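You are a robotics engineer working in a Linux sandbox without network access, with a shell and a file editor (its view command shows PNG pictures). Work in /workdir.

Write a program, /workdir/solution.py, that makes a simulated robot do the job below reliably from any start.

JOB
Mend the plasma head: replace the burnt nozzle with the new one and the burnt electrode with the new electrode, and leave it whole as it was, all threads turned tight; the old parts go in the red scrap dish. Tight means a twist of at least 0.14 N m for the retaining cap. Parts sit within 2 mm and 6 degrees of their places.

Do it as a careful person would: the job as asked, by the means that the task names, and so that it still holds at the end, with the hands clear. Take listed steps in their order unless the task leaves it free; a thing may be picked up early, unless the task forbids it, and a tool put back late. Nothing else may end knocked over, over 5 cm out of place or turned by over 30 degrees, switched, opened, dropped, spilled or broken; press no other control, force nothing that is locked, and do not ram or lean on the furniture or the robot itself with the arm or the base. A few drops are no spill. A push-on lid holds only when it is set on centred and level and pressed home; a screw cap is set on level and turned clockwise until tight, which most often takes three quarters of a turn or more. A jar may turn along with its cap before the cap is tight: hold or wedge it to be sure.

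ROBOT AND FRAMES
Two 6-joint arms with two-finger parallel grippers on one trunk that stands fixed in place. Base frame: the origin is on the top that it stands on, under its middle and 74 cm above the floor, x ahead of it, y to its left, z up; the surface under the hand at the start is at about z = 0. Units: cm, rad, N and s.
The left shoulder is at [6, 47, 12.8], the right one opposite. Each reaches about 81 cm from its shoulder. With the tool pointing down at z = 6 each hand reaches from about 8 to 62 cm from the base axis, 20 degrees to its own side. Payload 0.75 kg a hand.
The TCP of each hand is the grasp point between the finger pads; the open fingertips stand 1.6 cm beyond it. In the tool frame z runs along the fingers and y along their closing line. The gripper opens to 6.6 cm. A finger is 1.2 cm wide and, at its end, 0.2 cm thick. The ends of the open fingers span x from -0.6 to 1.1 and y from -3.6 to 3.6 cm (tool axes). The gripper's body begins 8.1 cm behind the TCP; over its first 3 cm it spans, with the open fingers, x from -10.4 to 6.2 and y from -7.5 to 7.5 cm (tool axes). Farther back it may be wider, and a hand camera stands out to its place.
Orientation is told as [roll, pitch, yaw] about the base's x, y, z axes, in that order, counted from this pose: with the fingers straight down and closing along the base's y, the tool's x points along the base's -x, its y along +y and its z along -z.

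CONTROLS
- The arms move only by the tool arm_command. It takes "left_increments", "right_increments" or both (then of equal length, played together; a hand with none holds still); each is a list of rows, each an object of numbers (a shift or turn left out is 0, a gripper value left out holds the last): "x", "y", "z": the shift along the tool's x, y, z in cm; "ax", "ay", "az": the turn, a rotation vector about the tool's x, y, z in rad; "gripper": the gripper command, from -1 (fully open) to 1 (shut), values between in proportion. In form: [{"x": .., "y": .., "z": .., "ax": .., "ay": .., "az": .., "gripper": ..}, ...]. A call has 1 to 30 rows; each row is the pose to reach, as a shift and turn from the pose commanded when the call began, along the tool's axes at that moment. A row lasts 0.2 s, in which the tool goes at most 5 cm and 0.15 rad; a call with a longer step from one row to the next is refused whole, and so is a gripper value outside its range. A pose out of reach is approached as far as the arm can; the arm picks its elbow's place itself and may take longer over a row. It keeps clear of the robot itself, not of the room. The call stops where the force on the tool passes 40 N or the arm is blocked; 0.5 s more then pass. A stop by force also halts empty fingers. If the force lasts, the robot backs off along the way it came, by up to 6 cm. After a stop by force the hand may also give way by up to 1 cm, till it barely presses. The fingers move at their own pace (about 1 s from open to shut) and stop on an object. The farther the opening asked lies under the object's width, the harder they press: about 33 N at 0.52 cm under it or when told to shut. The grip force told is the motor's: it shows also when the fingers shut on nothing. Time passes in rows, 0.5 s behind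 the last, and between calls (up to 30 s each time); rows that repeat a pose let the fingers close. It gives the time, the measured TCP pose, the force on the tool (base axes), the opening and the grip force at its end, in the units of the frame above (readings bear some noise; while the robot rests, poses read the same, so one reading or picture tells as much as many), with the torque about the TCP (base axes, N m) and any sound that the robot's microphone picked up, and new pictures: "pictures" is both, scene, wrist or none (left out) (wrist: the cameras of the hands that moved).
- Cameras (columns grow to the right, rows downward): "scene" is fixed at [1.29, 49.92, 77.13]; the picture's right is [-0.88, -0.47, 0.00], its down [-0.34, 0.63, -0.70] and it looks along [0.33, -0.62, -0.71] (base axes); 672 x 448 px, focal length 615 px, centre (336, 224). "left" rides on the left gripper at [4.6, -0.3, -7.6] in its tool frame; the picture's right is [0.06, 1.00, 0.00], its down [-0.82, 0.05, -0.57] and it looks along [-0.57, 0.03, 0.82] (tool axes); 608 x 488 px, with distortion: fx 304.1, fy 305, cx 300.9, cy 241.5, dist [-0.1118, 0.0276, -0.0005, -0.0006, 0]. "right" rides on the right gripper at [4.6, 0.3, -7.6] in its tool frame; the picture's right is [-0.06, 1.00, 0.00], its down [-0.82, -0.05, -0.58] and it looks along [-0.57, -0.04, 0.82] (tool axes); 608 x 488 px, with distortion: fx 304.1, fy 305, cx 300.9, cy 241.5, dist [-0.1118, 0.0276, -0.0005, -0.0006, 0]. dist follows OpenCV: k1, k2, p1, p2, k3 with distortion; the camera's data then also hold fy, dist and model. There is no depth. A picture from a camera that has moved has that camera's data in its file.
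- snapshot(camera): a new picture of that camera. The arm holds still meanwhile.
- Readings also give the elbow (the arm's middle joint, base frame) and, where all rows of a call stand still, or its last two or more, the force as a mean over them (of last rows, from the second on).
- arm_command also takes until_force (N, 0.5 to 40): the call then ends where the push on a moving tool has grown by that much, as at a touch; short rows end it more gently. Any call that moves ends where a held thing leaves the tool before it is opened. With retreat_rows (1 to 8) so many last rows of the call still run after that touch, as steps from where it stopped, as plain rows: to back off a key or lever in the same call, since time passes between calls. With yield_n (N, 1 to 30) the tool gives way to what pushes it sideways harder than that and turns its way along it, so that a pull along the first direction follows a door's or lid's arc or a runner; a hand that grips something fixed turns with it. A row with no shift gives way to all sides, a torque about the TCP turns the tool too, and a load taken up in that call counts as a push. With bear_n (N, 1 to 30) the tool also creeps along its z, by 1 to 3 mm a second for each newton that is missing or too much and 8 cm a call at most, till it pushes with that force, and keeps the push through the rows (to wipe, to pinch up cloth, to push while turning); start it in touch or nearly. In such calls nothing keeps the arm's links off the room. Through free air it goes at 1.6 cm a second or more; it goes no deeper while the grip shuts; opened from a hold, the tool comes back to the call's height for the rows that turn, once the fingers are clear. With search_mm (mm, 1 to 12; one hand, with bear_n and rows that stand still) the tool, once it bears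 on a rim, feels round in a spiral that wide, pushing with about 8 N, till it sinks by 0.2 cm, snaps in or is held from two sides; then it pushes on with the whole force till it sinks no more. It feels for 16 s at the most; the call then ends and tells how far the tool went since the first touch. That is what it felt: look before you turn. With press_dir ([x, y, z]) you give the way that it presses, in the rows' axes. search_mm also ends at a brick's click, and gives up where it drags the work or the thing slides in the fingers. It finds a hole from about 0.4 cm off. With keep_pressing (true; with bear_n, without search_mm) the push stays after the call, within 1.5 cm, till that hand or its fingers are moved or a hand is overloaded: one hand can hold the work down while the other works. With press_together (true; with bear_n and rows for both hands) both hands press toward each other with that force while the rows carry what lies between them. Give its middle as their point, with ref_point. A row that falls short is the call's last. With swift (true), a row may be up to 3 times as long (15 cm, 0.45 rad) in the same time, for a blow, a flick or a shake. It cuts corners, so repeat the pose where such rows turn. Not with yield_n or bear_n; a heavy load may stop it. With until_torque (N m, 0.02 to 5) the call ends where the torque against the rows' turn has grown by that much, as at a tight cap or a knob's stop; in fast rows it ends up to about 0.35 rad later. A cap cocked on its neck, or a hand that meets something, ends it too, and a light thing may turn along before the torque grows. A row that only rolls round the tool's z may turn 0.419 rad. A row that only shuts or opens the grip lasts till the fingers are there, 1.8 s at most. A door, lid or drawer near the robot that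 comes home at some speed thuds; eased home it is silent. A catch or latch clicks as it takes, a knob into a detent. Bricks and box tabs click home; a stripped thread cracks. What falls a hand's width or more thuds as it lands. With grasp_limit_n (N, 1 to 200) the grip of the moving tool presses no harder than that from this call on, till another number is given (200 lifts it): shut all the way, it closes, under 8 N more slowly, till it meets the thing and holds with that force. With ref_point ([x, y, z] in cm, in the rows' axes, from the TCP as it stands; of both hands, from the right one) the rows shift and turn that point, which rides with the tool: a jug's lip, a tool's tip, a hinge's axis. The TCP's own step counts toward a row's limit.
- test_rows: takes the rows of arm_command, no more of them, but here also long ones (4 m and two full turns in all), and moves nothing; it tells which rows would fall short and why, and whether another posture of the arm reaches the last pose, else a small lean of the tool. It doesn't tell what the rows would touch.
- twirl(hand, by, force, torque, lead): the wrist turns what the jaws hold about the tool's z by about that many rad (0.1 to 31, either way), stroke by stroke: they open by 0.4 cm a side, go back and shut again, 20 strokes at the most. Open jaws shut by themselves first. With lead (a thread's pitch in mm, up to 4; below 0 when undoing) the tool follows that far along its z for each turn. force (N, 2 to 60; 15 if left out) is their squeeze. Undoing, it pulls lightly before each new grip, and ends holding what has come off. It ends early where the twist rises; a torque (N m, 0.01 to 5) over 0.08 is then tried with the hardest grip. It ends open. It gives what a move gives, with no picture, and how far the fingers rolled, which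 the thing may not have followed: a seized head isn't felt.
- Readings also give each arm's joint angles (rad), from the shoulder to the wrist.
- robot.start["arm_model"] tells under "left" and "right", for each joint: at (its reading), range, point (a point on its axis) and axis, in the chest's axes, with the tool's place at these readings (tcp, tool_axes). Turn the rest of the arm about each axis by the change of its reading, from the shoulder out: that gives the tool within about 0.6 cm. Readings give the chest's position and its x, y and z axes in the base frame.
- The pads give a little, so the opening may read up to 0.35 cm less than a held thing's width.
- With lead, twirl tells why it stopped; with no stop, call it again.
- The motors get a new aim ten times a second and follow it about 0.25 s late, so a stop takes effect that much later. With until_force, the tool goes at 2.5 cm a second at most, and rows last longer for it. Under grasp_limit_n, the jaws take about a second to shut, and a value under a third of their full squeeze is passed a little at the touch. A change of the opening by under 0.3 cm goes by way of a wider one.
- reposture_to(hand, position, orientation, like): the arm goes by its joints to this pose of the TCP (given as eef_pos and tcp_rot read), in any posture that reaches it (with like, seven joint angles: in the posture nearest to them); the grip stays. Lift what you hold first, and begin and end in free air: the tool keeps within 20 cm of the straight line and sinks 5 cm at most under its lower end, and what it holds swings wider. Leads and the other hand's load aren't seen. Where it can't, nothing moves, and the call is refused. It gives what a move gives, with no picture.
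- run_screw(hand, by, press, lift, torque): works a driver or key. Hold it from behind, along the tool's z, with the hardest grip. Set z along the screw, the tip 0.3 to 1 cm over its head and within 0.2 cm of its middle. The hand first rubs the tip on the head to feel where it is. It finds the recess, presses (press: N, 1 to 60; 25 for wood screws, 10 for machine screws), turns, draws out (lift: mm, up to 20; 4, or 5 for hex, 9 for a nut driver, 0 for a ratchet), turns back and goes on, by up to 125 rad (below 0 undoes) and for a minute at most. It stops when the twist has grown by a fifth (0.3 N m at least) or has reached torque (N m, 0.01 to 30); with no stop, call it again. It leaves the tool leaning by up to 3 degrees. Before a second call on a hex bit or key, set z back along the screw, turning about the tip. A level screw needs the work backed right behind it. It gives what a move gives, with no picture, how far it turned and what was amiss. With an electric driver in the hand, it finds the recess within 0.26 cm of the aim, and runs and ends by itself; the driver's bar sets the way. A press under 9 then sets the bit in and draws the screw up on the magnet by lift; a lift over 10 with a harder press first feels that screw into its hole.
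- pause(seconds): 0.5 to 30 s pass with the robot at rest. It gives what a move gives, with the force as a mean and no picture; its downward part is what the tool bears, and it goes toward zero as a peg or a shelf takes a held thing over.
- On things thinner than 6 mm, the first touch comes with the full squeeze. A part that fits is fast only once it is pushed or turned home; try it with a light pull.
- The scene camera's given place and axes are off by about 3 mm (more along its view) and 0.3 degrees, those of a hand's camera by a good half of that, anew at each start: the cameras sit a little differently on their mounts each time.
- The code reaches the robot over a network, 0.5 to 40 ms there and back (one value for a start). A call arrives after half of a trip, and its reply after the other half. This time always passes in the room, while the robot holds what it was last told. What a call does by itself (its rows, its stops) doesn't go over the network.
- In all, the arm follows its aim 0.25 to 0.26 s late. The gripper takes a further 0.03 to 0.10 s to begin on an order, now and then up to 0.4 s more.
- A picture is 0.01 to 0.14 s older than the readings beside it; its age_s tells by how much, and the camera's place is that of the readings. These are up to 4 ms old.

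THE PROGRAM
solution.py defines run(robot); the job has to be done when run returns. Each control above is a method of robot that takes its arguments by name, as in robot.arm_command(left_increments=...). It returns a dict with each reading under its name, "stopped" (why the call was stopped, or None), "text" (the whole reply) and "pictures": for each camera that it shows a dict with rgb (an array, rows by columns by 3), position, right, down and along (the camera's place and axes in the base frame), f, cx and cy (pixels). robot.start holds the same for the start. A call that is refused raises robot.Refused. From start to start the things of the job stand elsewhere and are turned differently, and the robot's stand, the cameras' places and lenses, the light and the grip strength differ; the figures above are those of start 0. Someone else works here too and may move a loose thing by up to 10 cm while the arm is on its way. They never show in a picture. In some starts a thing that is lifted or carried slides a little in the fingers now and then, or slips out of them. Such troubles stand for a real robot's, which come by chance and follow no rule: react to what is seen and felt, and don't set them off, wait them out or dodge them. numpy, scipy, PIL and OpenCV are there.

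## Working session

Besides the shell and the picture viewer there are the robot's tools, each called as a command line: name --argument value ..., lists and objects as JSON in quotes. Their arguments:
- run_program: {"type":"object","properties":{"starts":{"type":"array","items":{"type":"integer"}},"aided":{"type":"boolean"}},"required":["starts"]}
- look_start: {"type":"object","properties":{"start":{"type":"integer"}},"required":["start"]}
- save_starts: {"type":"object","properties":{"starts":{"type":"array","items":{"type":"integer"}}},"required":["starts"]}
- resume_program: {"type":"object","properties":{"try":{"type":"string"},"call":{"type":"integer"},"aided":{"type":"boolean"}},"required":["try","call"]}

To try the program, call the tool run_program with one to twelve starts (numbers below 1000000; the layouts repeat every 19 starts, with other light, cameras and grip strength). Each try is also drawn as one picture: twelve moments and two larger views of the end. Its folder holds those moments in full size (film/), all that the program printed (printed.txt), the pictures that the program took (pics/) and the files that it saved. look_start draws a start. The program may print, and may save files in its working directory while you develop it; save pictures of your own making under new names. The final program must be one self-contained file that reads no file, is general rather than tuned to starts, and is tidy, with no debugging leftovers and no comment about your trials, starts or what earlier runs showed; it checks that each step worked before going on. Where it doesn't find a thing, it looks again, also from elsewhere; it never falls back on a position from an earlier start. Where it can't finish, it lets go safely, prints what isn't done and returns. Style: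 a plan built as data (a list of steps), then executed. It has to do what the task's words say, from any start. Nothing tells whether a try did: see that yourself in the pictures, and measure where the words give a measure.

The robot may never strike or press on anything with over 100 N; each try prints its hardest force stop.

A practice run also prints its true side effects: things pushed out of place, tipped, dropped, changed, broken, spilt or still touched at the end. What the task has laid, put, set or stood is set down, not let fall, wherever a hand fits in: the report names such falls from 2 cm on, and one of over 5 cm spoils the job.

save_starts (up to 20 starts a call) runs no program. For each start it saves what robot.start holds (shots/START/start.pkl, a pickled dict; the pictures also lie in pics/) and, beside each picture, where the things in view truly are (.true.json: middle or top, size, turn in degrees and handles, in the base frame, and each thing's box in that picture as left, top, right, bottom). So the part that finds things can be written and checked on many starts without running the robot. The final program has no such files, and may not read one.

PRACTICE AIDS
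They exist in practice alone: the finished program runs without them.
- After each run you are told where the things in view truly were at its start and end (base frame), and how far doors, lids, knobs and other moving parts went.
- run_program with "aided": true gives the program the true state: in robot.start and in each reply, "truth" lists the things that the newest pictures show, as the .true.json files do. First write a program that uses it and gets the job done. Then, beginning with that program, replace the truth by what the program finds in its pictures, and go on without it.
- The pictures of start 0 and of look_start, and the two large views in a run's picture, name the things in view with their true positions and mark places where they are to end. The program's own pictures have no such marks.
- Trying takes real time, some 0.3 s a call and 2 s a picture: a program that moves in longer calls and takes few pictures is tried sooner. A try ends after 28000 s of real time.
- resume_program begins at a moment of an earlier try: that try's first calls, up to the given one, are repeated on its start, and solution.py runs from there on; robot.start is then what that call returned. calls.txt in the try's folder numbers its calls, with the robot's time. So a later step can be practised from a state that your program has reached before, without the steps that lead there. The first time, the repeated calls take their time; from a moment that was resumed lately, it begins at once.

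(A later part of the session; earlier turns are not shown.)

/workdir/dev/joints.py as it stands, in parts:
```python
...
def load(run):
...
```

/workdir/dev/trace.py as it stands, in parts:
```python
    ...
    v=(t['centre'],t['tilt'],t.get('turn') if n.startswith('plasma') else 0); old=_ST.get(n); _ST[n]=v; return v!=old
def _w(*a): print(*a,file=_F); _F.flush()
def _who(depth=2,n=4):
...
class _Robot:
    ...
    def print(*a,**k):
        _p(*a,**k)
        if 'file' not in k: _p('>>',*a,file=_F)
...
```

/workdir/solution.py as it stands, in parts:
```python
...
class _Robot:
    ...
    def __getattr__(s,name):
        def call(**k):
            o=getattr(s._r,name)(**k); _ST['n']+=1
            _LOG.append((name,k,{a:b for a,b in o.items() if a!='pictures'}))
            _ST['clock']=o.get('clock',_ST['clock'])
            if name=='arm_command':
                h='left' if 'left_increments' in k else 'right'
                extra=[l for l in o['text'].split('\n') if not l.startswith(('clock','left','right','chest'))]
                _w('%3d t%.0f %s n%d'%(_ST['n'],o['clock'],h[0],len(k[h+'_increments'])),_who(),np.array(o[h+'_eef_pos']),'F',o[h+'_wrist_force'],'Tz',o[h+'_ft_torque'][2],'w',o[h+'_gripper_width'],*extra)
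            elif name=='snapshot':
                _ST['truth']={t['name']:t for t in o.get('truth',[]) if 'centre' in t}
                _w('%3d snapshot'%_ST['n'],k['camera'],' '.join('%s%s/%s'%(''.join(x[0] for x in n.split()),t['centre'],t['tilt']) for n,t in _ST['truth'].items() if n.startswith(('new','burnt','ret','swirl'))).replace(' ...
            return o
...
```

run_program --starts '[0,4,12]' --aided true

```text
start 0: the program ran to its end; ended at 348 s after 281 calls; force stops 0; side effects: none; picture: runs/011_start0/film.png
truly, at the start (base frame, cm): plasma head middle [30.6, -2.8, 5.6], turned -59.0 degrees; new electrode middle [34.3, -27.9, 2.8], turned -148.0 degrees; new nozzle middle [20.1, -20.7, 2.0], turned 42.0 degrees; retaining cap middle [30.6, -2.8, 12.3], turned -59.0 degrees; burnt nozzle middle [30.6, -2.8, 13.9], turned -59.0 degrees; red scrap dish top [30.1, 19.6, 0.4], turned -83.0 degrees; head leaflet middle [51.6, 8.1, 13.3], turned -92.0 degrees; red scrap dish middle [30.1, 19.6, 1.4], turned -83.0 degrees; green spares tray middle [36.2, -28.0, 1.2], turned -94.0 degrees; die spring middle [12.0, 3.0, 1.1], turned -85.0 degrees; die spring middle [10.0, -31.0, 1.1], turned -99.0 degrees; insulating bush middle [22.0, 39.0, 1.3], turned -94.0 degrees
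truly, at the end (base frame, cm): plasma head middle [30.6, -2.8, 5.6], turned -59.0 degrees; new nozzle middle [30.6, -2.8, 14.0], turned 45.0 degrees; retaining cap middle [30.6, -2.8, 12.3], turned -28.0 degrees; burnt nozzle middle [31.8, 17.3, 2.4], turned -42.0 degrees; burnt electrode middle [29.0, 20.9, 2.7], turned -46.0 degrees; red scrap dish top [30.1, 19.6, 0.4], turned -83.0 degrees; green spares tray middle [36.2, -28.0, 1.2], turned -94.0 degrees; die spring middle [10.0, -31.0, 1.1], turned -99.0 degrees; red scrap dish middle [30.1, 19.6, 1.4], turned -83.0 degrees
   seated new electrode (array([0.  , 0.  , 9.86]), 0.0073128053265300915)
   seated new nozzle (array([ 0.01,  0.02, 11.8 ]), 0.034082876248067384)
   seated retaining cap (array([ 0.01,  0.  , 10.53]), 0.011400115614977332)
   stroke None -2.5871588949054183 -0.043705368092610934 10.531075781734062
   stroke None -2.587909064216152 -0.02850023524583332 10.417889000342603
   stroke None -2.5938464876702967 -0.01848794471546824 10.29154745963412
   stroke stopped in row 22 (right hand): the torque grew by the amount asked; the commanded pose is now the measured one -1.0851436124844378 0.3380430687240701 10.166446965386992
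   seated (array([ 0.02, -0.01, 10.08]), 0.005719714027530751)
The head is mended.

start 4: the program ran to its end; ended at 238 s after 190 calls; force stops 0; side effects: ts nozzle is still touched; picture: runs/011_start4/film.png
truly, at the start (base frame, cm): plasma head middle [33.8, 10.4, 5.6], turned -103.0 degrees; new electrode middle [38.4, -20.7, 2.8], turned 72.0 degrees; new nozzle middle [9.0, -8.3, 2.0], turned -101.0 degrees; retaining cap middle [33.8, 10.4, 12.3], turned -103.0 degrees; burnt nozzle middle [33.8, 10.4, 13.9], turned -103.0 degrees; red scrap dish top [31.6, 27.5, 0.4], turned -99.0 degrees; red scrap dish middle [31.6, 27.5, 1.4], turned -99.0 degrees; green spares tray middle [34.0, -16.2, 1.2], turned -120.0 degrees; die spring middle [12.0, 13.0, 1.1], turned -85.0 degrees; head leaflet middle [60.7, 10.7, 13.3], turned -91.0 degrees; die spring middle [10.0, -21.0, 1.1], turned -99.0 degrees; insulating bush middle [22.0, 49.0, 1.3], turned -94.0 degrees
truly, at the end (base frame, cm): plasma head middle [33.1, 10.4, 5.6], turned -107.0 degrees; swirl ring middle [33.0, 10.4, 11.4], turned -105.0 degrees; new electrode middle [33.1, 10.4, 12.3], turned 119.0 degrees; new nozzle middle [33.0, 10.4, 19.7], turned -160.0 degrees; retaining cap middle [19.7, 18.0, 2.2], turned -76.0 degrees; burnt nozzle middle [33.9, 25.8, 2.4], turned -90.0 degrees; burnt electrode middle [30.3, 28.5, 2.7], turned -91.0 degrees; red scrap dish top [31.6, 27.5, 0.4], turned -99.0 degrees; red scrap dish middle [31.6, 27.5, 1.4], turned -99.0 degrees; insulating bush middle [22.0, 49.0, 1.3], turned -94.0 degrees; die spring middle [12.0, 13.0, 1.1], turned -85.0 degrees; head leaflet middle [60.7, 10.7, 13.3], turned -91.0 degrees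; green spares tray middle [34.0, -16.2, 1.2], turned -120.0 degrees; die spring middle [10.0, -21.0, 1.1], turned -99.0 degrees
   seated new electrode (array([ 0.01, -0.  ,  9.98]), 0.009534371680667652)
Trouble in 'put the new nozzle on': the plasma head is not where it was

start 12: the program ran to its end; ended at 361 s after 282 calls; force stops 0; side effects: none; picture: runs/011_start12/film.png
truly, at the start (base frame, cm): plasma head middle [38.1, -0.9, 5.6], turned -58.0 degrees; new electrode middle [32.2, -24.0, 2.8], turned -173.0 degrees; new nozzle middle [24.7, 0.5, 2.0], turned 24.0 degrees; retaining cap middle [38.1, -0.9, 12.3], turned -58.0 degrees; burnt nozzle middle [38.1, -0.9, 13.9], turned -58.0 degrees; red scrap dish top [25.9, 18.6, 0.4], turned -110.0 degrees; red scrap dish middle [25.9, 18.6, 1.4], turned -110.0 degrees; green spares tray middle [35.2, -25.0, 1.2], turned -94.0 degrees; die spring middle [12.0, 3.0, 1.1], turned -85.0 degrees; head leaflet middle [58.3, -4.8, 13.3], turned -90.0 degrees; die spring middle [10.0, -31.0, 1.1], turned -99.0 degrees; insulating bush middle [22.0, 39.0, 1.3], turned -94.0 degrees
truly, at the end (base frame, cm): plasma head middle [38.3, -0.8, 5.6], turned -54.0 degrees; swirl ring middle [38.3, -0.8, 11.4], turned -53.0 degrees; new nozzle middle [38.3, -0.8, 13.9], turned 16.0 degrees; retaining cap middle [38.3, -0.8, 12.3], turned 175.0 degrees; burnt nozzle middle [27.8, 16.1, 2.4], turned -54.0 degrees; burnt electrode middle [25.2, 19.8, 2.7], turned -54.0 degrees; red scrap dish top [25.9, 18.6, 0.4], turned -110.0 degrees; insulating bush middle [22.0, 39.0, 1.3], turned -94.0 degrees; green spares tray middle [35.2, -25.0, 1.2], turned -94.0 degrees; die spring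 middle [10.0, -31.0, 1.1], turned -99.0 degrees; red scrap dish middle [25.9, 18.6, 1.4], turned -110.0 degrees
   seated new electrode (array([ 0.01, -0.  ,  9.91]), 0.01005908987086798)
   seated new nozzle (array([ 0.02,  0.01, 11.76]), 0.0113714425857065)
   seated retaining cap (array([ 0.02,  0.01, 10.53]), 0.00551730469269789)
   stroke None -2.5889777344576723 -0.04451780544952996 10.516013828511852
   stroke None -2.5855018966105443 -0.04002846717623339 10.389291587386307
   stroke None -2.5849189383942024 -0.039050131144114285 10.270725190111515
   stroke stopped in row 27 (right hand): the torque grew by the amount asked; the commanded pose is now the measured one -2.0687210012035093 0.20902718472909584 10.165715908927512
   seated (array([ 0.01,  0.02, 10.02]), 0.007228273210351697)
The head is mended.
```

```bash
cd /workdir; sed -i "s/if n.startswith(('new','burnt','ret','swirl'))).replace(', ',','))/if n.startswith(('new','burnt','ret','swirl','plasma')) and _changed(n,t)).replace(', ',','))/; s/^def _w(\*a)/def _changed(n,t):\n    v=(t['centre'],t['tilt'],t.get('turn') if n.startswith('plasma') else 0); old=_ST.get(n); _ST[n]=v; return v!=old\ndef _w(*a)/" dev/trace.py; cut -c1-220 runs/011_start4/trace.txt | sed -n '/== put the new electrode/,$p' | sed -e 's/ rc\[[^ ]*//; s/ b[ne]\[[^ ]*//g' | head -120; python3 - <<'EOF'
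import pickle
s,log,f=pickle.load(open('/workdir/runs/011_start4/log.pkl','rb'))
last=None
for n,(name,k,o) in enumerate(log,1):
    for t in o.get('truth',[]):
        if t['name']=='plasma head' and 'centre' in t:
            v={a:b for a,b in t.items() if a in('centre','turn','tilt','yaw')}
            if last is None: print(t)
            if v!=last: print(n,v)
            last=v
EOF
```

```text
== put the new electrode in
132 t176 l n14 move<travel<go_home<make_ready [31.91 45.15 26.08] F [-1.6, -0.7, -5.6] Tz 0.01 w 6.6
133 t180 r n19 move<travel<make_ready<take [30.23  4.38 22.88] F [-9.1, -19.1, -9.3] Tz -0.02 w 6.62
134 snapshot right sr[33.1,10.4,11.4]/0 ne[38.4,-20.7,2.8]/0 nn[9.0,-8.3,2.0]/0
      fit see_head<make_ready 0.83/428 at [32.87  9.19 -0.26] tilt 2.0 moved [ 0.33 -0.89 -0.1 ]
      fit see_head<make_ready 0.92/393 at [32.87  9.19 -0.26] tilt 1.9 moved [ 0.   -0.01  0.  ]
135 t185 r n17 move<travel<take<fit_part [ 38.02 -20.36  10.61] F [1.8, 0.5, 5.0] Tz -0.06 w 3.5
136 snapshot right ne[38.4,-20.7,2.8]/0 nn[9.0,-8.3,2.0]/0
      fit see_loose<sight 1.00/152 at [ 38.82 -21.29   0.15] tilt 0.3 moved [-0. -0.  0.]
137 t186 r n4 move<settle<close_in<take [ 38.59 -21.4    7.02] F [1.9, 0.4, 4.3] Tz -0.08 w 3.5
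138 snapshot right ne[38.4,-20.7,2.8]/0 nn[9.0,-8.3,2.0]/0
      fit see_loose<sight 0.99/151 at [ 38.88 -21.26   0.22] tilt 0.4 moved [0.06 0.03 0.06]
139 t187 r n3 move<settle<close_in<take [ 38.55 -21.52   5.01] F [2.0, 1.3, 4.3] Tz -0.06 w 3.5
140 t188 r n1 move<settle<close_in<take [ 38.44 -21.49   4.82] F [-4.7, -5.0, 0.6] Tz 0.09 w 3.5
141 t189 r n1 move<settle<close_in<take [ 38.5  -21.43   4.85] F [-7.9, -5.1, 0.3] Tz 0.1 w 3.5
142 t190 r n1 move<settle<close_in<take [ 38.62 -21.35   4.97] F [-4.2, -4.4, -2.2] Tz -0.02 w 3.5
143 snapshot right ne[38.4,-20.7,2.8]/0 nn[9.0,-8.3,2.0]/0
      fit see_loose<sight 0.99/149 at [ 38.9  -21.3    0.28] tilt 0.8 moved [ 0.02 -0.04  0.06]
144 t190 r n1 move<settle<close_in<take [ 38.7  -21.3    4.53] F [-0.1, 2.5, 4.5] Tz -0.1 w 3.5
145 t191 r n1 move<settle<close_in<take [ 38.69 -21.32   4.49] F [6.8, 6.0, -2.7] Tz -0.04 w 3.5
146 t192 r n1 move<settle<close_in<take [ 38.62 -21.37   4.39] F [8.1, 7.5, -1.9] Tz -0.13 w 3.5
147 t194 r n5 shut<grasp<take<fit_part [ 38.6  -21.32   4.43] F [-1.5, -0.5, 0.4] Tz -0.07 w 1.2
148 t195 r n4 move<lift<fit_part<<module> [ 38.56 -21.34   5.12] F [-0.1, -0.7, -7.9] Tz 0.09 w 1.2
149 t196 r n5 move<lift<fit_part<<module> [ 38.56 -21.33   7.29] F [-0.3, -0.5, -7.0] Tz 0.06 w 1.2
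150 t201 r n19 move<travel<bring<fit_part [33.3   9.5  19.47] F [11.5, 22.7, 5.8] Tz 0.0 w 1.2
151 snapshot right sr[33.1,10.4,11.4]/0 ne[33.1,10.3,17.8]/1 nn[9.0,-8.3,2.0]/0
      fit see_head<insert 0.76/221 at [33.38  9.63  0.  ] tilt 0.3 moved [-0.04  0.09  0.  ]
      fit see_head<insert 0.90/168 at [33.39  9.64 -0.01] tilt 0.3 moved [-0.01 -0.01 -0.01]
      fit see_held<insert 0.63/93 at [33.56  9.7  15.34] tilt 1.7 moved [0.05 0.06 0.01]
152 t202 r n2 move<settle<line_up<insert [33.21  9.34 17.96] F [10.2, 21.7, 4.4] Tz 0.0 w 1.2
153 snapshot right sr[33.1,10.4,11.4]/0 ne[33.0,10.2,16.2]/2 nn[9.0,-8.3,2.0]/0
      fit see_head<watch 0.93/205 at [33.45  9.68 -0.06] tilt 0.1 moved [ 0.    0.05 -0.06]
      fit see_held<watch 0.61/90 at [33.44  9.68 13.84] tilt 0.7 moved [ 0.01  0.02 -0.01]
154 t203 r n1 move<settle<line_up<insert [33.22  9.41 17.15] F [10.5, 20.8, 3.7] Tz -0.01 w 1.2
155 t204 r n1 move<settle<line_up<insert [33.35  9.33 17.26] F [7.6, 14.5, 1.2] Tz -0.03 w 1.2
156 t205 r n1 move<settle<line_up<insert [33.31  9.37 17.27] F [10.2, 20.9, 4.4] Tz -0.02 w 1.2
157 t206 r n1 move<settle<line_up<insert [33.28  9.18 17.08] F [5.5, 12.0, -0.2] Tz 0.04 w 1.2
158 snapshot right sr[33.1,10.4,11.4]/0 ne[33.1,10.1,15.4]/2 nn[9.0,-8.3,2.0]/0
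      fit see_head<watch 0.93/228 at [33.5   9.71  0.  ] tilt 0.0 moved [0.01 0.03 0.  ]
      fit see_held<watch 0.64/93 at [33.56  9.57 12.94] tilt 0.8 moved [ 0.01  0.02 -0.01]
159 t207 r n1 move<settle<line_up<insert [33.29  9.25 17.18] F [9.1, 19.8, 3.9] Tz 0.01 w 1.2
160 snapshot right sr[33.1,10.4,11.4]/0 ne[33.1,10.1,15.5]/3 nn[9.0,-8.3,2.0]/0
      fit see_head<watch 0.93/218 at [33.49  9.74  0.01] tilt 0.1 moved [0.   0.01 0.01]
      fit see_held<watch 0.66/96 at [33.59  9.66 13.05] tilt 0.4 moved [ 0.01  0.01 -0.01]
161 t208 r n1 move<settle<line_up<insert [33.26  9.24 17.28] F [8.9, 16.5, 2.5] Tz -0.01 w 1.2
162 snapshot right sr[33.1,10.4,11.4]/0 ne[33.1,10.1,15.6]/3 nn[9.0,-8.3,2.0]/0
      fit see_head<watch 0.92/216 at [33.5   9.7  -0.03] tilt 0.1 moved [ 0.   -0.   -0.03]
      fit see_held<watch 0.66/96 at [33.56  9.65 13.14] tilt 0.2 moved [-0. -0.  0.]
163 t209 r n4 move<push_home<insert<fit_part [33.1   9.24 16.69] F [9.6, 19.4, 4.3] Tz 0.07 w 1.2
164 snapshot right sr[33.0,10.3,11.5]/3 ne[32.9,10.2,15.0]/3 nn[9.0,-8.3,2.0]/0
      fit see_head<watch 0.94/236 at [33.48  9.69  0.02] tilt 0.1 moved [-0.   -0.01  0.02]
      fit see_held<watch 0.62/85 at [33.4   9.7  12.52] tilt 0.3 moved [ 0.02  0.03 -0.02]
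165 t211 r n5 move<push_home<insert<fit_part [33.11  9.16 15.8 ] F [8.3, 18.4, 3.3] Tz -0.03 w 1.2
166 snapshot right sr[33.1,10.3,11.5]/5 ne[32.9,10.1,14.1]/4 nn[9.0,-8.3,2.0]/0
      fit see_head<watch 0.93/258 at [33.48  9.74 -0.  ] tilt 0.1 moved [-0.    0.06 -0.  ]
      fit see_held<watch 0.66/69 at [33.43  9.65 11.64] tilt 0.2 moved [-0.01 -0.02  0.01]
167 t212 r n2 move<push_home<insert<fit_part [33.22  9.3  14.87] F [0.9, 1.9, 4.0] Tz -0.02 w 1.2
168 snapshot right sr[33.1,10.3,11.4]/1 ne[33.0,10.2,13.1]/4 nn[9.0,-8.3,2.0]/0
      fit see_head<watch 0.93/258 at [33.49  9.74 -0.  ] tilt 0.1 moved [-0.02 -0.01 -0.  ]
      fit see_held<watch 0.59/50 at [33.51  9.75 10.72] tilt 0.2 moved [-0.01 -0.02  0.01]
169 t213 r n1 move<push_home<insert<fit_part [33.25  9.44 14.6 ] F [3.1, 7.7, 10.7] Tz 0.04 w 1.2
170 snapshot right sr[33.1,10.4,11.4]/0 ne[33.1,10.3,12.9]/3 nn[9.0,-8.3,2.0]/0
      fit see_head<watch 0.92/253 at [33.46  9.78  0.01] tilt 0.1 moved [-0.02  0.02  0.01]
      fit see_held<watch 0.55/45 at [33.55  9.94 10.46] tilt 1.1 moved [-0.01 -0.01  0.01]
171 t214 r n3 release<let_go<insert<fit_part [32.73  9.71 14.62] F [-0.5, 1.2, -0.5] Tz 0.0 w 3.49
172 t216 r n4 move<let_go<insert<fit_part [32.61  9.74 18.06] F [-7.9, -17.5, -5.9] Tz -0.04 w 3.49
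173 snapshot right sr[33.0,10.4,11.4]/0 ne[33.1,10.4,12.3]/0 nn[9.0,-8.3,2.0]/0
      fit see_head<fit_part 0.96/184 at [33.5   9.7  -0.04] tilt 0.0 moved [ 0.05 -0.07 -0.04]
      fit see_mounted<fit_part 0.94/73 at [33.5   9.69  9.98] tilt 0.5 moved [-0.    0.01 -0.02]
>>    seated new electrode (array([ 0.01, -0.  ,  9.98]), 0.009534371680667652)
== put the new nozzle on
174 t221 r n21 move<travel<take<fit_part [ 8.92 -8.69  9.06] F [1.3, 1.3, 4.7] Tz 0.17 w 4.71
175 snapshot right ne[33.1,10.4,12.3]/0 nn[9.0,-8.3,2.0]/0
      fit see_loose<sight 0.88/110 at [ 9.1  -8.52  0.37] tilt 1.0 moved [ 0.01 -0.03  0.01]
176 t222 r n3 move<settle<close_in<take [ 9.56 -9.06  6.22] F [0.4, 1.5, 3.8] Tz 0.17 w 4.71
177 snapshot right ne[33.1,10.4,12.3]/0 nn[9.0,-8.3,2.0]/0
      fit see_loose<sight 0.95/152 at [ 9.07 -8.42  0.44] tilt 1.4 moved [-0.03  0.11  0.06]
178 t223 r n3 move<settle<close_in<take [ 9.44 -8.98  3.62] F [0.5, 1.3, 4.0] Tz 0.08 w 4.71
179 t224 r n1 move<settle<close_in<take [ 9.5  -8.58  3.92] F [-4.6, -6.9, 1.2] Tz -0.17 w 4.71
180 t225 r n1 move<settle<close_in<take [ 9.55 -8.75  3.86] F [3.5, 9.1, -5.2] Tz 0.06 w 4.71
181 t226 r n1 move<settle<close_in<take [ 9.3  -8.93  3.57] F [0.9, 0.7, 3.0] Tz -0.03 w 4.71
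182 snapshot right ne[33.1,10.4,12.3]/0 nn[9.0,-8.3,2.0]/0
      fit see_loose<sight 0.97/150 at [ 9.09 -8.29  0.56] tilt 1.7 moved [0.02 0.13 0.13]
183 t227 r n1 move<settle<close_in<take [ 9.54 -8.52  3.33] F [-1.7, -8.1, 2.3] Tz 0.12 w 4.71
184 t228 r n1 move<settle<close_in<take [ 9.41 -8.76  3.26] F [3.8, 7.6, -4.8] Tz -0.14 w 4.71
185 t228 r n1 move<settle<close_in<take [ 9.47 -8.67  3.48] F [1.4, 5.7, -5.1] Tz -0.02 w 4.71
186 t230 r n5 shut<grasp<take<fit_part [ 9.54 -8.64  3.52] F [-0.3, 0.4, 0.7] Tz -0.07 w 2.37
187 t231 r n4 move<lift<fit_part<<module> [ 9.61 -8.69  4.31] F [-0.5, 0.2, -7.9] Tz -0.16 w 2.37
188 t233 r n5 move<lift<fit_part<<module> [ 9.7  -8.6   6.41] F [-0.5, -1.7, -7.7] Tz -0.15 w 2.37
189 t238 r n21 move<travel<bring<fit_part [33.03  9.17 20.73] F [6.1, 13.5, 3.7] Tz 0.01 w 2.37
190 snapshot right sr[33.0,10.4,11.4]/0 ne[33.1,10.4,12.3]/0 nn[33.0,10.4,19.7]/3
      fit see_head<insert 0.70/108 at [33.52  9.78 -0.13] tilt 0.2 moved [ 0.08  0.08 -0.13]
      fit see_head<insert 0.90/37 at [33.5   9.75 -0.08] tilt 0.2 moved [-0.01 -0.05  0.05]
>> Trouble in 'put the new nozzle on': the plasma head is not where it was
wall 338.37221479415894 cpu 11.848024009
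{'name': 'plasma head', 'centre': [33.8, 10.4, 5.6], 'size': [14.0, 12.0, 11.2], 'yaw': -103.0, 'tilt': 0, 'foot_top_z': [0.0, 11.2]}
1 {'centre': [33.8, 10.4, 5.6], 'yaw': -103.0, 'tilt': 0}
28 {'centre': [33.3, 10.3, 5.6], 'yaw': -107.0, 'tilt': 0}
38 {'centre': [33.1, 10.4, 5.6], 'yaw': -107.0, 'tilt': 0}
```

```bash
cd /workdir && cut -c1-200 runs/011_start4/trace.txt | sed -n '/== unscrew/,/== set the/p' | sed -e 's/ n[ne]\[[^ ]*//g' | head -64; cat > dev/headmoves.py <<'EOF'
import pickle,sys
for run in sys.argv[1:]:
    s,log,f=pickle.load(open(f'/workdir/runs/{run}/log.pkl','rb'))
    last=None; out=[]
    for n,(name,k,o) in enumerate(log,1):
        for t in o.get('truth',[]):
            if t['name']=='plasma head' and 'centre' in t:
                v=(*t['centre'][:2],t['yaw'],t['tilt'])
                if v!=last: out.append(f'{n}:{v}')
                last=v
    print(run,*out)
EOF
python3 dev/headmoves.py 011_start0 011_start12 009_start4
```

```text
== unscrew the cap
  8 t13 l n13 move<travel<make_ready<__init__ [31.55 14.36 23.  ] F [-5.1, 7.4, -3.2] Tz 0.02 w 6.58
  9 snapshot left rc[33.8,10.4,12.3]/0 bn[33.8,10.4,13.9]/0
      fit see_head<make_ready 0.87/577 at [33.86 10.38 -0.23] tilt 0.8 moved [-0.22 -0.83 -0.23]
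      fit see_head<make_ready 0.87/260 at [33.84 10.43 -0.15] tilt 0.8 moved [-0.03 -0.03  0.09]
 10 t15 l n7 move<travel<__init__<unscrew_cap [33.97 10.27 19.35] F [9.5, -12.6, 3.9] Tz 0.0 w 6.58
 11 snapshot left rc[33.8,10.4,12.3]/0 bn[33.8,10.4,13.9]/0
      fit see_head<sight 0.74/481 at [33.83 10.37  0.01] tilt 0.2 moved [0.03 0.1  0.01]
      fit see_head<sight 0.81/216 at [33.83 10.38  0.03] tilt 0.3 moved [0.03 0.01 0.01]
      fit see_mounted<sight 0.75/230 at [33.88 10.46 10.07] tilt 0.5 moved [-0.03  0.   -0.03]
 12 t17 l n5 move<settle<__init__<unscrew_cap [33.95 10.35 15.12] F [0.8, -0.9, 5.0] Tz -0.05 w 6.58
 13 snapshot left rc[33.8,10.4,12.3]/0 bn[33.8,10.4,13.9]/0
      fit see_head<sight 0.84/202 at [33.89 10.41  0.04] tilt 0.1 moved [-0.02 -0.05  0.04]
      fit see_mounted<sight 0.78/211 at [33.84 10.44 10.02] tilt 0.8 moved [-0.01  0.02 -0.05]
 14 t19 l n3 move<settle<__init__<unscrew_cap [34.03 10.31 12.7 ] F [0.6, -2.7, 5.7] Tz 0.0 w 6.58
 15 t21 l n7 spin<swing_to<take_hold<undo [34.   10.29 12.5 ] F [1.2, -0.3, 2.4] Tz 0.04 w 6.58
 16 snapshot left rc[33.8,10.4,12.3]/0 bn[33.8,10.4,13.9]/0
      fit see_head<sight 0.72/136 at [33.79 10.5   0.02] tilt 0.3 moved [-0.14  0.06  0.02]
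      fit see_mounted<sight 0.80/197 at [33.75 10.45 10.03] tilt 0.4 moved [ 0.05 -0.03  0.01]
 17 t22 l n1 move<settle<take_hold<undo [33.81 10.48 12.8 ] F [8.8, -10.9, 1.0] Tz 0.0 w 6.58
 18 t22 l n1 move<settle<take_hold<undo [33.68 10.4  12.87] F [8.8, -10.5, 1.5] Tz 0.02 w 6.58
 19 t23 l n1 move<settle<take_hold<undo [33.71 10.45 12.82] F [5.7, -7.4, 3.3] Tz -0.02 w 6.58
 20 t25 l n5 shut<take_hold<undo<unscrew_cap [33.65 10.5  12.84] F [-2.6, 0.9, -1.1] Tz 0.04 w 4.83
 21 t29 l n18 spin<swing_to<undo<unscrew_cap [33.84 10.58 12.93] F [-2.1, 3.1, 0.1] Tz -0.04 w 4.79
 22 t30 l n3 release<undo<unscrew_cap<<module> [33.8  10.57 12.95] F [-2.8, 3.6, -3.2] Tz 0.01 w 6.53
 23 t33 l n13 spin<swing_to<take_hold<undo [33.81 10.57 12.99] F [3.6, -3.4, 0.5] Tz -0.04 w 6.53
 24 snapshot left rc[33.8,10.4,12.4]/0 bn[33.8,10.4,13.9]/0
      fit see_head<sight 0.68/127 at [33.75 10.46 -0.03] tilt 0.1 moved [-0.02 -0.01 -0.03]
      fit see_mounted<sight 0.81/209 at [33.75 10.44 10.15] tilt 0.3 moved [ 0.02 -0.01  0.12]
 25 t34 l n1 move<settle<take_hold<undo [33.81 10.36 12.96] F [0.3, 0.4, 2.2] Tz -0.04 w 6.53
 26 t35 l n1 move<settle<take_hold<undo [33.63 10.48 12.83] F [3.9, -5.2, 2.1] Tz -0.02 w 6.53
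 27 t37 l n5 shut<take_hold<undo<unscrew_cap [33.58 10.54 12.75] F [3.2, -5.3, 1.6] Tz 0.01 w 4.77
 28 t41 l n18 spin<swing_to<undo<unscrew_cap [33.33 10.65 12.83] F [-5.6, 5.6, 2.1] Tz -0.1 w 4.78
 29 t42 l n3 release<undo<unscrew_cap<<module> [33.43 10.59 12.83] F [1.2, -1.3, -2.2] Tz 0.03 w 6.61
 30 t45 l n13 spin<swing_to<take_hold<undo [33.32 10.63 12.78] F [4.7, -6.0, 0.2] Tz 0.01 w 6.61
 31 snapshot left rc[33.3,10.3,12.5]/0 bn[33.3,10.3,13.9]/0
      fit see_head<sight 0.20/30 at [33.73 10.53 -0.  ] tilt 0.1 moved [-0.01  0.09 -0.  ]
 32 snapshot left rc[33.3,10.3,12.5]/0 bn[33.3,10.3,13.9]/0
      fit see_head<see_head 0.65/333 at [33.29 10.39  0.14] tilt 0.3 moved [-0.5  -0.05  0.14]
      fit see_head<see_head 0.67/127 at [33.24 10.37  0.01] tilt 0.1 moved [-0.01 -0.   -0.13]
      fit see_mounted<sight 0.80/206 at [33.25 10.38 10.29] tilt 0.0 moved [0.02 0.01 0.13]
 33 t47 l n1 move<settle<take_hold<undo [33.14 10.23 13.16] F [4.3, -6.5, -2.3] Tz -0.02 w 6.61
 34 t48 l n1 move<settle<take_hold<undo [33.06 10.5  12.71] F [2.5, -2.8, 4.3] Tz 0.03 w 6.61
 35 t48 l n1 move<settle<take_hold<undo [33.08 10.54 12.69] F [-6.1, 7.1, -2.0] Tz 0.02 w 6.61
 36 t49 l n1 move<settle<take_hold<undo [33.11 10.57 12.73] F [-2.5, 5.4, -5.2] Tz -0.01 w 6.61
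 37 t51 l n5 shut<take_hold<undo<unscrew_cap [33.01 10.44 12.66] F [6.7, -8.8, 1.9] Tz -0.01 w 4.8
 38 t55 l n18 spin<swing_to<undo<unscrew_cap [33.11 10.82 12.8 ] F [-2.7, 4.8, 2.4] Tz -0.06 w 4.78
 39 t56 l n3 release<undo<unscrew_cap<<module> [33.15 10.74 12.83] F [1.3, -2.0, -1.1] Tz 0.02 w 6.58
 40 t59 l n13 spin<swing_to<take_hold<undo [33.13 10.84 12.86] F [-0.1, -0.1, -0.9] Tz 0.02 w 6.58
 41 snapshot left rc[33.1,10.4,12.6]/0 bn[33.1,10.4,13.9]/0
      fit see_head<sight 0.68/120 at [33.   10.49  0.01] tilt 0.1 moved [-0.19  0.11  0.01]
      fit see_mounted<sight 0.80/203 at [33.07 10.47 10.42] tilt 0.3 moved [ 0.01 -0.01  0.13]
 42 t60 l n1 move<settle<take_hold<undo [33.06 10.53 13.08] F [0.3, 0.4, -4.5] Tz -0.04 w 6.58
 43 t61 l n1 move<settle<take_hold<undo [33.06 10.49 13.2 ] F [6.3, -6.6, -0.6] Tz -0.04 w 6.58
 44 t62 l n1 move<settle<take_hold<undo [32.97 10.42 13.15] F [5.6, -5.9, 3.2] Tz 0.0 w 6.58
 45 t62 l n1 move<settle<take_hold<undo [32.96 10.47 13.08] F [3.2, -5.7, -0.2] Tz 0.01 w 6.58
 46 t64 l n5 shut<take_hold<undo<unscrew_cap [32.9  10.55 13.11] F [-2.0, 3.3, -0.2] Tz -0.04 w 4.83
 47 t68 l n18 spin<swing_to<undo<unscrew_cap [33.13 10.55 13.18] F [4.3, -4.2, 2.4] Tz -0.04 w 4.76
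 48 t69 l n3 release<undo<unscrew_cap<<module> [33.12 10.55 13.2 ] F [-0.4, 0.2, -1.7] Tz 0.05 w 6.57
 49 t72 l n13 spin<swing_to<take_hold<undo [33.11 10.55 13.23] F [-1.2, 2.1, -1.9] Tz 0.02 w 6.57
 50 snapshot left rc[33.1,10.4,12.7]/0 bn[33.1,10.4,13.9]/0
      fit see_head<sight 0.64/122 at [33.04 10.47 -0.02] tilt 0.1 moved [ 0.01 -0.03 -0.02]
      fit see_mounted<sight 0.80/206 at [33.09 10.44 10.49] tilt 0.3 moved [ 0.02 -0.    0.07]
 51 t73 l n1 move<settle<take_hold<undo [33.08 10.55 13.17] F [-5.6, 9.1, -2.8] Tz 0.02 w 6.57
011_start0 1:(30.6, -2.8, -59.0, 0)
011_start12 1:(38.1, -0.9, -58.0, 0) 54:(38.1, -0.9, -55.0, 0) 266:(38.2, -0.8, -54.0, 0) 276:(38.3, -0.8, -54.0, 0)
009_start4 1:(33.8, 10.4, -103.0, 0)
```

```bash
cd /workdir && python3 dev/fits.py 011_start4 a 151 173 190 && cut -c1-200 runs/011_start0/trace.txt | sed -n '/== put the new nozzle/,$p' | sed -e 's/ b[ne]\[[^ ]*//g' | grep -v 'move<settle' | head -130
```

```text
== put the new nozzle on
161 t212 r n16 move<travel<take<fit_part [ 20.34 -19.66   9.79] F [0.4, 0.0, 4.7] Tz 0.02 w 4.7
162 snapshot right sr[30.6,-2.8,11.4]/0 ne[30.6,-2.8,12.3]/0 nn[20.8,-26.8,2.0]/0 rc[17.4,-10.1,2.2]/0
      fit see_loose<sight 0.83/72 at [ 20.63 -26.56  -0.38] tilt 1.4 moved [ 0.03 -0.01 -0.03]
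163 t216 r n14 move<travel<take<fit_part [ 20.73 -26.23   9.29] F [-1.0, 0.4, 3.8] Tz 0.01 w 4.7
164 snapshot right ne[30.6,-2.8,12.3]/0 nn[21.0,-28.3,2.0]/0 rc[17.4,-10.1,2.2]/0
      fit see_loose<sight 0.74/118 at [ 20.8  -28.09  -0.18] tilt 1.3 moved [ 0.01 -0.    0.06]
166 snapshot right ne[30.6,-2.8,12.3]/0 nn[21.0,-28.3,2.0]/0 rc[17.4,-10.1,2.2]/0
      fit see_loose<sight 0.69/107 at [ 20.8  -28.14  -0.1 ] tilt 1.0 moved [ 0.   -0.06  0.08]
168 snapshot right ne[30.6,-2.8,12.3]/0 nn[21.0,-28.3,2.0]/0 rc[17.4,-10.1,2.2]/0
      fit see_loose<sight 0.68/104 at [ 20.79 -28.15  -0.09] tilt 1.0 moved [-0.01 -0.01  0.01]
170 t221 r n5 shut<grasp<take<fit_part [ 21.11 -27.91   3.08] F [-1.3, -2.2, -0.2] Tz 0.04 w 2.41
171 t222 r n4 move<lift<fit_part<<module> [ 21.24 -27.84   4.03] F [-0.1, -0.1, -6.9] Tz 0.02 w 2.4
172 t224 r n5 move<lift<fit_part<<module> [ 21.2  -27.75   6.2 ] F [1.3, 0.5, -7.2] Tz 0.0 w 2.4
173 t228 r n18 move<travel<bring<fit_part [30.6  -2.21 20.26] F [10.3, 17.6, 4.7] Tz 0.02 w 2.4
174 snapshot right sr[30.6,-2.8,11.4]/0 ne[30.6,-2.8,12.3]/0 nn[30.7,-2.8,19.2]/1 rc[17.4,-10.1,2.2]/0
      fit see_head<insert 0.76/396 at [30.43 -2.61 -0.01] tilt 0.1 moved [ 0.02 -0.01 -0.01]
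      fit see_head<insert 0.85/331 at [30.43 -2.61 -0.  ] tilt 0.0 moved [0.   0.01 0.01]
      fit see_held<insert 0.60/84 at [30.54 -2.59 17.12] tilt 1.2 moved [0.04 0.04 0.04]
179 snapshot right sr[30.6,-2.8,11.4]/0 ne[30.6,-2.8,12.3]/0 nn[30.6,-2.8,17.9]/0 rc[17.4,-10.1,2.2]/0
      fit see_head<watch 0.85/329 at [30.43 -2.65 -0.03] tilt 0.1 moved [-0.01 -0.   -0.03]
      fit see_held<watch 0.59/81 at [30.4  -2.64 15.81] tilt 0.2 moved [ 0.01  0.   -0.01]
182 snapshot right sr[30.6,-2.8,11.4]/0 ne[30.6,-2.8,12.3]/0 nn[30.6,-2.9,16.0]/1 rc[17.4,-10.1,2.2]/0
      fit see_head<watch 0.86/321 at [30.4  -2.6   0.01] tilt 0.0 moved [-0.03  0.02  0.01]
      fit see_held<watch 0.56/78 at [30.41 -2.74 13.97] tilt 0.6 moved [-0.01 -0.02  0.04]
187 snapshot right sr[30.6,-2.8,11.4]/0 ne[30.6,-2.8,12.3]/0 nn[30.7,-2.8,15.4]/1 rc[17.4,-10.1,2.2]/0
      fit see_head<watch 0.89/315 at [30.4  -2.6   0.02] tilt 0.0 moved [0.01 0.01 0.02]
      fit see_held<watch 0.58/81 at [30.52 -2.68 13.37] tilt 0.6 moved [ 0.02  0.02 -0.04]
192 snapshot right sr[30.6,-2.8,11.4]/0 ne[30.6,-2.8,12.3]/0 nn[30.6,-2.8,15.3]/1 rc[17.4,-10.1,2.2]/0
      fit see_head<watch 0.90/318 at [30.42 -2.64 -0.01] tilt 0.0 moved [ 0.01 -0.02 -0.01]
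      fit see_held<watch 0.61/83 at [30.47 -2.69 13.22] tilt 0.8 moved [ 0.01  0.02 -0.04]
193 t241 r n4 move<push_home<insert<fit_part [30.66 -2.34 15.43] F [8.3, 15.5, 1.5] Tz -0.04 w 2.4
194 snapshot right sr[30.6,-2.8,11.4]/0 ne[30.6,-2.8,12.3]/0 nn[30.7,-2.9,14.3]/1 rc[17.4,-10.1,2.2]/0
      fit see_head<watch 0.89/311 at [30.4  -2.58  0.02] tilt 0.1 moved [-0.02  0.03  0.02]
      fit see_held<watch 0.62/84 at [30.49 -2.68 12.23] tilt 1.0 moved [ 0.    0.01 -0.02]
195 t242 r n3 move<push_home<insert<fit_part [30.64 -2.35 15.12] F [8.9, 14.7, 2.0] Tz 0.04 w 2.4
196 snapshot right sr[30.6,-2.9,11.4]/0 ne[30.6,-2.8,12.3]/0 nn[30.7,-2.9,14.0]/0 rc[17.4,-10.1,2.2]/0
      fit see_head<watch 0.88/304 at [30.42 -2.61 -0.04] tilt 0.1 moved [ 0.   -0.01 -0.04]
      fit see_held<watch 0.65/87 at [30.53 -2.68 11.89] tilt 0.3 moved [ 0.01  0.01 -0.02]
197 t244 r n3 release<let_go<insert<fit_part [30.64 -2.37 15.03] F [-1.5, -1.8, -1.6] Tz -0.02 w 4.71
198 t245 r n5 move<let_go<insert<fit_part [30.63 -2.32 19.3 ] F [-7.3, -12.7, -4.8] Tz 0.03 w 4.71
199 snapshot right ne[30.6,-2.8,12.3]/0 nn[30.7,-2.9,14.0]/1 rc[17.4,-10.1,2.2]/0
      fit see_head<fit_part 0.90/330 at [30.42 -2.63  0.06] tilt 0.0 moved [ 0.   -0.03  0.06]
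      fit see_mounted<fit_part 0.48/74 at [30.43 -2.63 11.8 ] tilt 2.0 moved [ 0.06 -0.04 -0.1 ]
>>    seated new nozzle (array([ 0.01,  0.02, 11.8 ]), 0.034082876248067384)
== put the cap on
200 t249 r n14 move<travel<take<fit_part [17.14 -9.59  9.28] F [1.0, 0.8, 3.1] Tz 0.01 w 6.58
201 snapshot right ne[30.6,-2.8,12.3]/0 nn[30.7,-2.9,14.0]/1 rc[17.4,-10.1,2.2]/0
      fit see_loose<sight 0.70/232 at [17.08 -9.97 -0.04] tilt 0.1 moved [0. 0. 0.]
203 snapshot right ne[30.6,-2.8,12.3]/0 nn[30.7,-2.9,14.0]/1 rc[17.4,-10.1,2.2]/0
      fit see_loose<sight 0.76/234 at [17.11 -9.97 -0.07] tilt 0.2 moved [ 0.03 -0.   -0.03]
206 snapshot right ne[30.6,-2.8,12.3]/0 nn[30.7,-2.9,14.0]/1 rc[17.4,-10.1,2.2]/0
      fit see_loose<sight 0.72/206 at [17.13 -9.97 -0.02] tilt 0.3 moved [0.02 0.01 0.04]
209 t255 r n5 shut<grasp<take<fit_part [17.24 -9.56  2.76] F [1.8, 2.6, 0.2] Tz 0.03 w 4.85
210 t257 r n4 move<lift<fit_part<<module> [17.24 -9.49  3.54] F [-1.1, 0.8, -7.7] Tz 0.02 w 4.85
211 t258 r n5 move<lift<fit_part<<module> [17.24 -9.45  5.67] F [0.8, 0.4, -7.2] Tz 0.01 w 4.85
212 t262 r n15 move<travel<bring<fit_part [30.76 -2.25 21.04] F [10.2, 17.5, 5.2] Tz -0.02 w 4.85
213 snapshot right ne[30.6,-2.8,12.3]/0 nn[30.7,-2.9,14.0]/1 rc[30.8,-2.8,20.5]/1
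      fit see_head<insert 0.73/265 at [30.43 -2.64 -0.01] tilt 0.1 moved [ 0.    0.   -0.01]
      fit see_head<insert 0.77/265 at [30.43 -2.64 -0.01] tilt 0.1 moved [ 0. -0. -0.]
      fit see_held<insert 0.69/196 at [30.63 -2.69 18.27] tilt 0.6 moved [0.02 0.03 0.01]
215 snapshot right ne[30.6,-2.8,12.3]/0 nn[30.7,-2.9,14.0]/1 rc[30.7,-2.9,19.0]/1
      fit see_head<watch 0.78/244 at [30.4  -2.6  -0.02] tilt 0.1 moved [-0.03  0.05 -0.02]
      fit see_held<watch 0.72/204 at [30.51 -2.73 16.84] tilt 0.2 moved [ 0.    0.01 -0.  ]
217 snapshot right ne[30.6,-2.8,12.3]/0 nn[30.7,-2.9,14.0]/1 rc[30.7,-2.8,19.0]/0
      fit see_head<watch 0.79/257 at [30.36 -2.6  -0.02] tilt 0.1 moved [-0.02  0.01 -0.02]
      fit see_held<watch 0.69/195 at [30.51 -2.6  16.81] tilt 0.2 moved [-0. -0.  0.]
219 snapshot right ne[30.6,-2.8,12.3]/0 nn[30.7,-2.9,14.0]/1 rc[30.7,-2.8,16.6]/1
      fit see_head<watch 0.80/230 at [30.38 -2.57 -0.  ] tilt 0.1 moved [ 0.   -0.02 -0.  ]
      fit see_held<watch 0.69/195 at [30.48 -2.64 14.44] tilt 0.3 moved [-0.  0. -0.]
221 snapshot right ne[30.6,-2.8,12.3]/0 nn[30.7,-2.9,14.0]/1 rc[30.7,-2.8,15.4]/1
      fit see_head<watch 0.86/216 at [30.35 -2.6  -0.  ] tilt 0.0 moved [-0.01  0.   -0.  ]
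      fit see_held<watch 0.66/187 at [30.44 -2.7  13.22] tilt 0.5 moved [ 0. -0.  0.]
226 snapshot right ne[30.6,-2.8,12.3]/0 nn[30.7,-2.9,14.0]/1 rc[30.6,-2.8,15.2]/0
      fit see_head<watch 0.88/215 at [30.39 -2.58 -0.04] tilt 0.0 moved [ 0.03  0.01 -0.04]
      fit see_held<watch 0.68/193 at [30.41 -2.66 13.09] tilt 0.2 moved [ 0.  0. -0.]
227 t272 r n5 move<push_home<insert<fit_part [30.56 -2.19 14.71] F [4.6, 8.1, 2.3] Tz 0.01 w 4.85
228 snapshot right ne[30.6,-2.8,12.3]/0 nn[30.7,-2.9,14.0]/1 rc[30.6,-2.8,14.1]/0
      fit see_head<watch 0.92/213 at [30.38 -2.58  0.02] tilt 0.0 moved [-0.   -0.01  0.02]
      fit see_held<watch 0.68/193 at [30.41 -2.62 11.99] tilt 0.1 moved [ 0. -0.  0.]
229 t273 r n4 move<push_home<insert<fit_part [30.58 -2.13 14.07] F [3.2, 5.6, 2.9] Tz -0.02 w 4.85
230 snapshot right ne[30.6,-2.8,12.3]/0 nn[30.6,-2.8,14.0]/1 rc[30.6,-2.7,13.5]/0
      fit see_head<watch 0.92/208 at [30.37 -2.57  0.04] tilt 0.0 moved [-0.01  0.01  0.04]
      fit see_held<watch 0.70/197 at [30.42 -2.52 11.34] tilt 0.2 moved [ 0. -0.  0.]
231 t275 r n4 move<push_home<insert<fit_part [30.56 -2.18 13.27] F [1.2, 2.6, 10.0] Tz 0.02 w 4.85
232 snapshot right ne[30.6,-2.8,12.3]/0 nn[30.6,-2.8,14.0]/0 rc[30.6,-2.8,12.7]/0
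      fit see_head<watch 0.93/208 at [30.37 -2.58 -0.01] tilt 0.0 moved [ 0.   -0.01 -0.01]
      fit see_held<watch 0.78/201 at [30.39 -2.62 10.54] tilt 0.4 moved [-0.02 -0.04 -0.  ]
233 t276 r n3 release<let_go<insert<fit_part [30.54 -2.21 13.22] F [-2.5, -3.2, -4.0] Tz -0.02 w 6.6
234 t278 r n5 move<let_go<insert<fit_part [30.56 -2.19 18.29] F [-7.3, -12.6, -5.3] Tz 0.03 w 6.6
235 snapshot right ne[30.6,-2.8,12.3]/0 nn[30.6,-2.8,14.0]/0 rc[30.6,-2.8,12.7]/0
      fit see_head<fit_part 0.90/232 at [30.37 -2.56  0.01] tilt 0.0 moved [-0.01  0.04  0.01]
      fit see_mounted<fit_part 0.83/247 at [30.37 -2.56 10.53] tilt 0.7 moved [ 0.01 -0.03 -0.07]
>>    seated retaining cap (array([ 0.01,  0.  , 10.53]), 0.011400115614977332)
== screw the cap tight
236 t278 r n1 move<travel<__init__<tighten_cap [30.29 -2.57 20.21] F [0.5, 0.0, -4.2] Tz -0.05 w 6.6
237 snapshot right ne[30.6,-2.8,12.3]/0 nn[30.6,-2.8,14.0]/0 rc[30.6,-2.8,12.7]/0
      fit see_head<sight 0.81/538 at [30.39 -2.58  0.09] tilt 0.1 moved [ 0.01 -0.03  0.09]
      fit see_head<sight 0.90/251 at [30.39 -2.58  0.1 ] tilt 0.1 moved [-0.01  0.    0.01]
      fit see_mounted<sight 0.85/260 at [30.38 -2.59 10.53] tilt 0.7 moved [ 0.01  0.   -0.01]
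240 snapshot right ne[30.6,-2.8,12.3]/0 nn[30.6,-2.8,14.0]/0 rc[30.6,-2.8,12.7]/0
      fit see_head<sight 0.92/228 at [30.33 -2.59 -0.12] tilt 0.1 moved [-0.02 -0.   -0.12]
      fit see_mounted<sight 0.86/233 at [30.37 -2.6  10.52] tilt 0.5 moved [ 0.   -0.   -0.01]
242 t284 r n7 spin<swing_to<take_hold<tighten [30.26 -2.53 12.61] F [1.2, 2.6, 2.8] Tz 0.0 w 6.6
243 snapshot right ne[30.6,-2.8,12.3]/0 nn[30.6,-2.8,14.0]/0 rc[30.6,-2.8,12.7]/0
      fit see_head<sight 0.92/159 at [30.5  -2.42  0.02] tilt 0.3 moved [0.12 0.1  0.02]
      fit see_mounted<sight 0.77/194 at [30.51 -2.5  10.53] tilt 0.1 moved [0.02 0.02 0.01]
246 t288 r n5 shut<take_hold<tighten<tighten_cap [30.42 -2.5  13.06] F [-2.4, -5.5, 0.3] Tz 0.02 w 4.86
247 t288 r n1 move<tighten<tighten_cap<<module> [30.44 -2.47 13.04] F [3.5, 5.0, 5.9] Tz 0.01 w 4.86
248 t295 r n29 spin<swing_to<tighten<tighten_cap [30.34 -2.45 12.96] F [1.4, 3.8, 0.3] Tz 0.05 w 4.82
>>    stroke None -2.5871588949054183 -0.043705368092610934 10.531075781734062
249 t296 r n3 release<tighten<tighten_cap<<module> [30.35 -2.43 12.97] F [-2.0, -4.5, -3.9] Tz 0.01 w 6.59
250 t299 r n13 spin<swing_to<take_hold<tighten [30.37 -2.41 13.06] F [-4.6, -6.1, -3.4] Tz 0.02 w 6.59
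251 snapshot right ne[30.6,-2.8,12.3]/0 nn[30.6,-2.8,14.0]/0 rc[30.6,-2.8,12.6]/0
      fit see_head<sight 0.94/178 at [30.47 -2.47 -0.01] tilt 0.0 moved [ 0.   -0.   -0.01]
      fit see_mounted<sight 0.84/214 at [30.51 -2.46 10.42] tilt 0.3 moved [ 0.    0.03 -0.11]
254 t302 r n5 shut<take_hold<tighten<tighten_cap [30.48 -2.47 13.22] F [-3.6, -5.0, -0.1] Tz -0.01 w 4.87
255 t303 r n1 move<tighten<tighten_cap<<module> [30.49 -2.47 13.21] F [5.9, 9.2, 8.6] Tz -0.01 w 4.87
256 t309 r n29 spin<swing_to<tighten<tighten_cap [30.33 -2.39 13.1 ] F [1.9, 3.4, 1.1] Tz 0.04 w 4.87
>>    stroke None -2.587909064216152 -0.02850023524583332 10.417889000342603
257 t310 r n3 release<tighten<tighten_cap<<module> [30.34 -2.37 13.11] F [-1.3, -3.0, -2.7] Tz 0.0 w 6.6
258 t314 r n13 spin<swing_to<take_hold<tighten [30.32 -2.38 13.24] F [-3.4, -6.6, -4.3] Tz -0.02 w 6.6
259 snapshot right ne[30.6,-2.8,12.3]/0 nn[30.6,-2.8,14.0]/0 rc[30.6,-2.8,12.5]/0
      fit see_head<sight 0.93/175 at [30.48 -2.47  0.01] tilt 0.0 moved [0.01 0.02 0.01]
      fit see_mounted<sight 0.83/210 at [30.51 -2.46 10.29] tilt 0.3 moved [-0.01 -0.01 -0.13]
264 t318 r n5 shut<take_hold<tighten<tighten_cap [30.36 -2.56 12.84] F [-2.2, -1.1, -0.2] Tz -0.01 w 4.84
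265 t319 r n1 move<tighten<tighten_cap<<module> [30.36 -2.56 12.84] F [4.4, 9.3, 7.6] Tz 0.0 w 4.84
266 t325 r n29 spin<swing_to<tighten<tighten_cap [30.34 -2.55 12.76] F [4.4, 6.8, 4.5] Tz 0.03 w 4.87
>>    stroke None -2.5938464876702967 -0.01848794471546824 10.29154745963412
267 t326 r n3 release<tighten<tighten_cap<<module> [30.35 -2.53 12.77] F [-2.1, -3.8, -3.5] Tz 0.01 w 6.62
```

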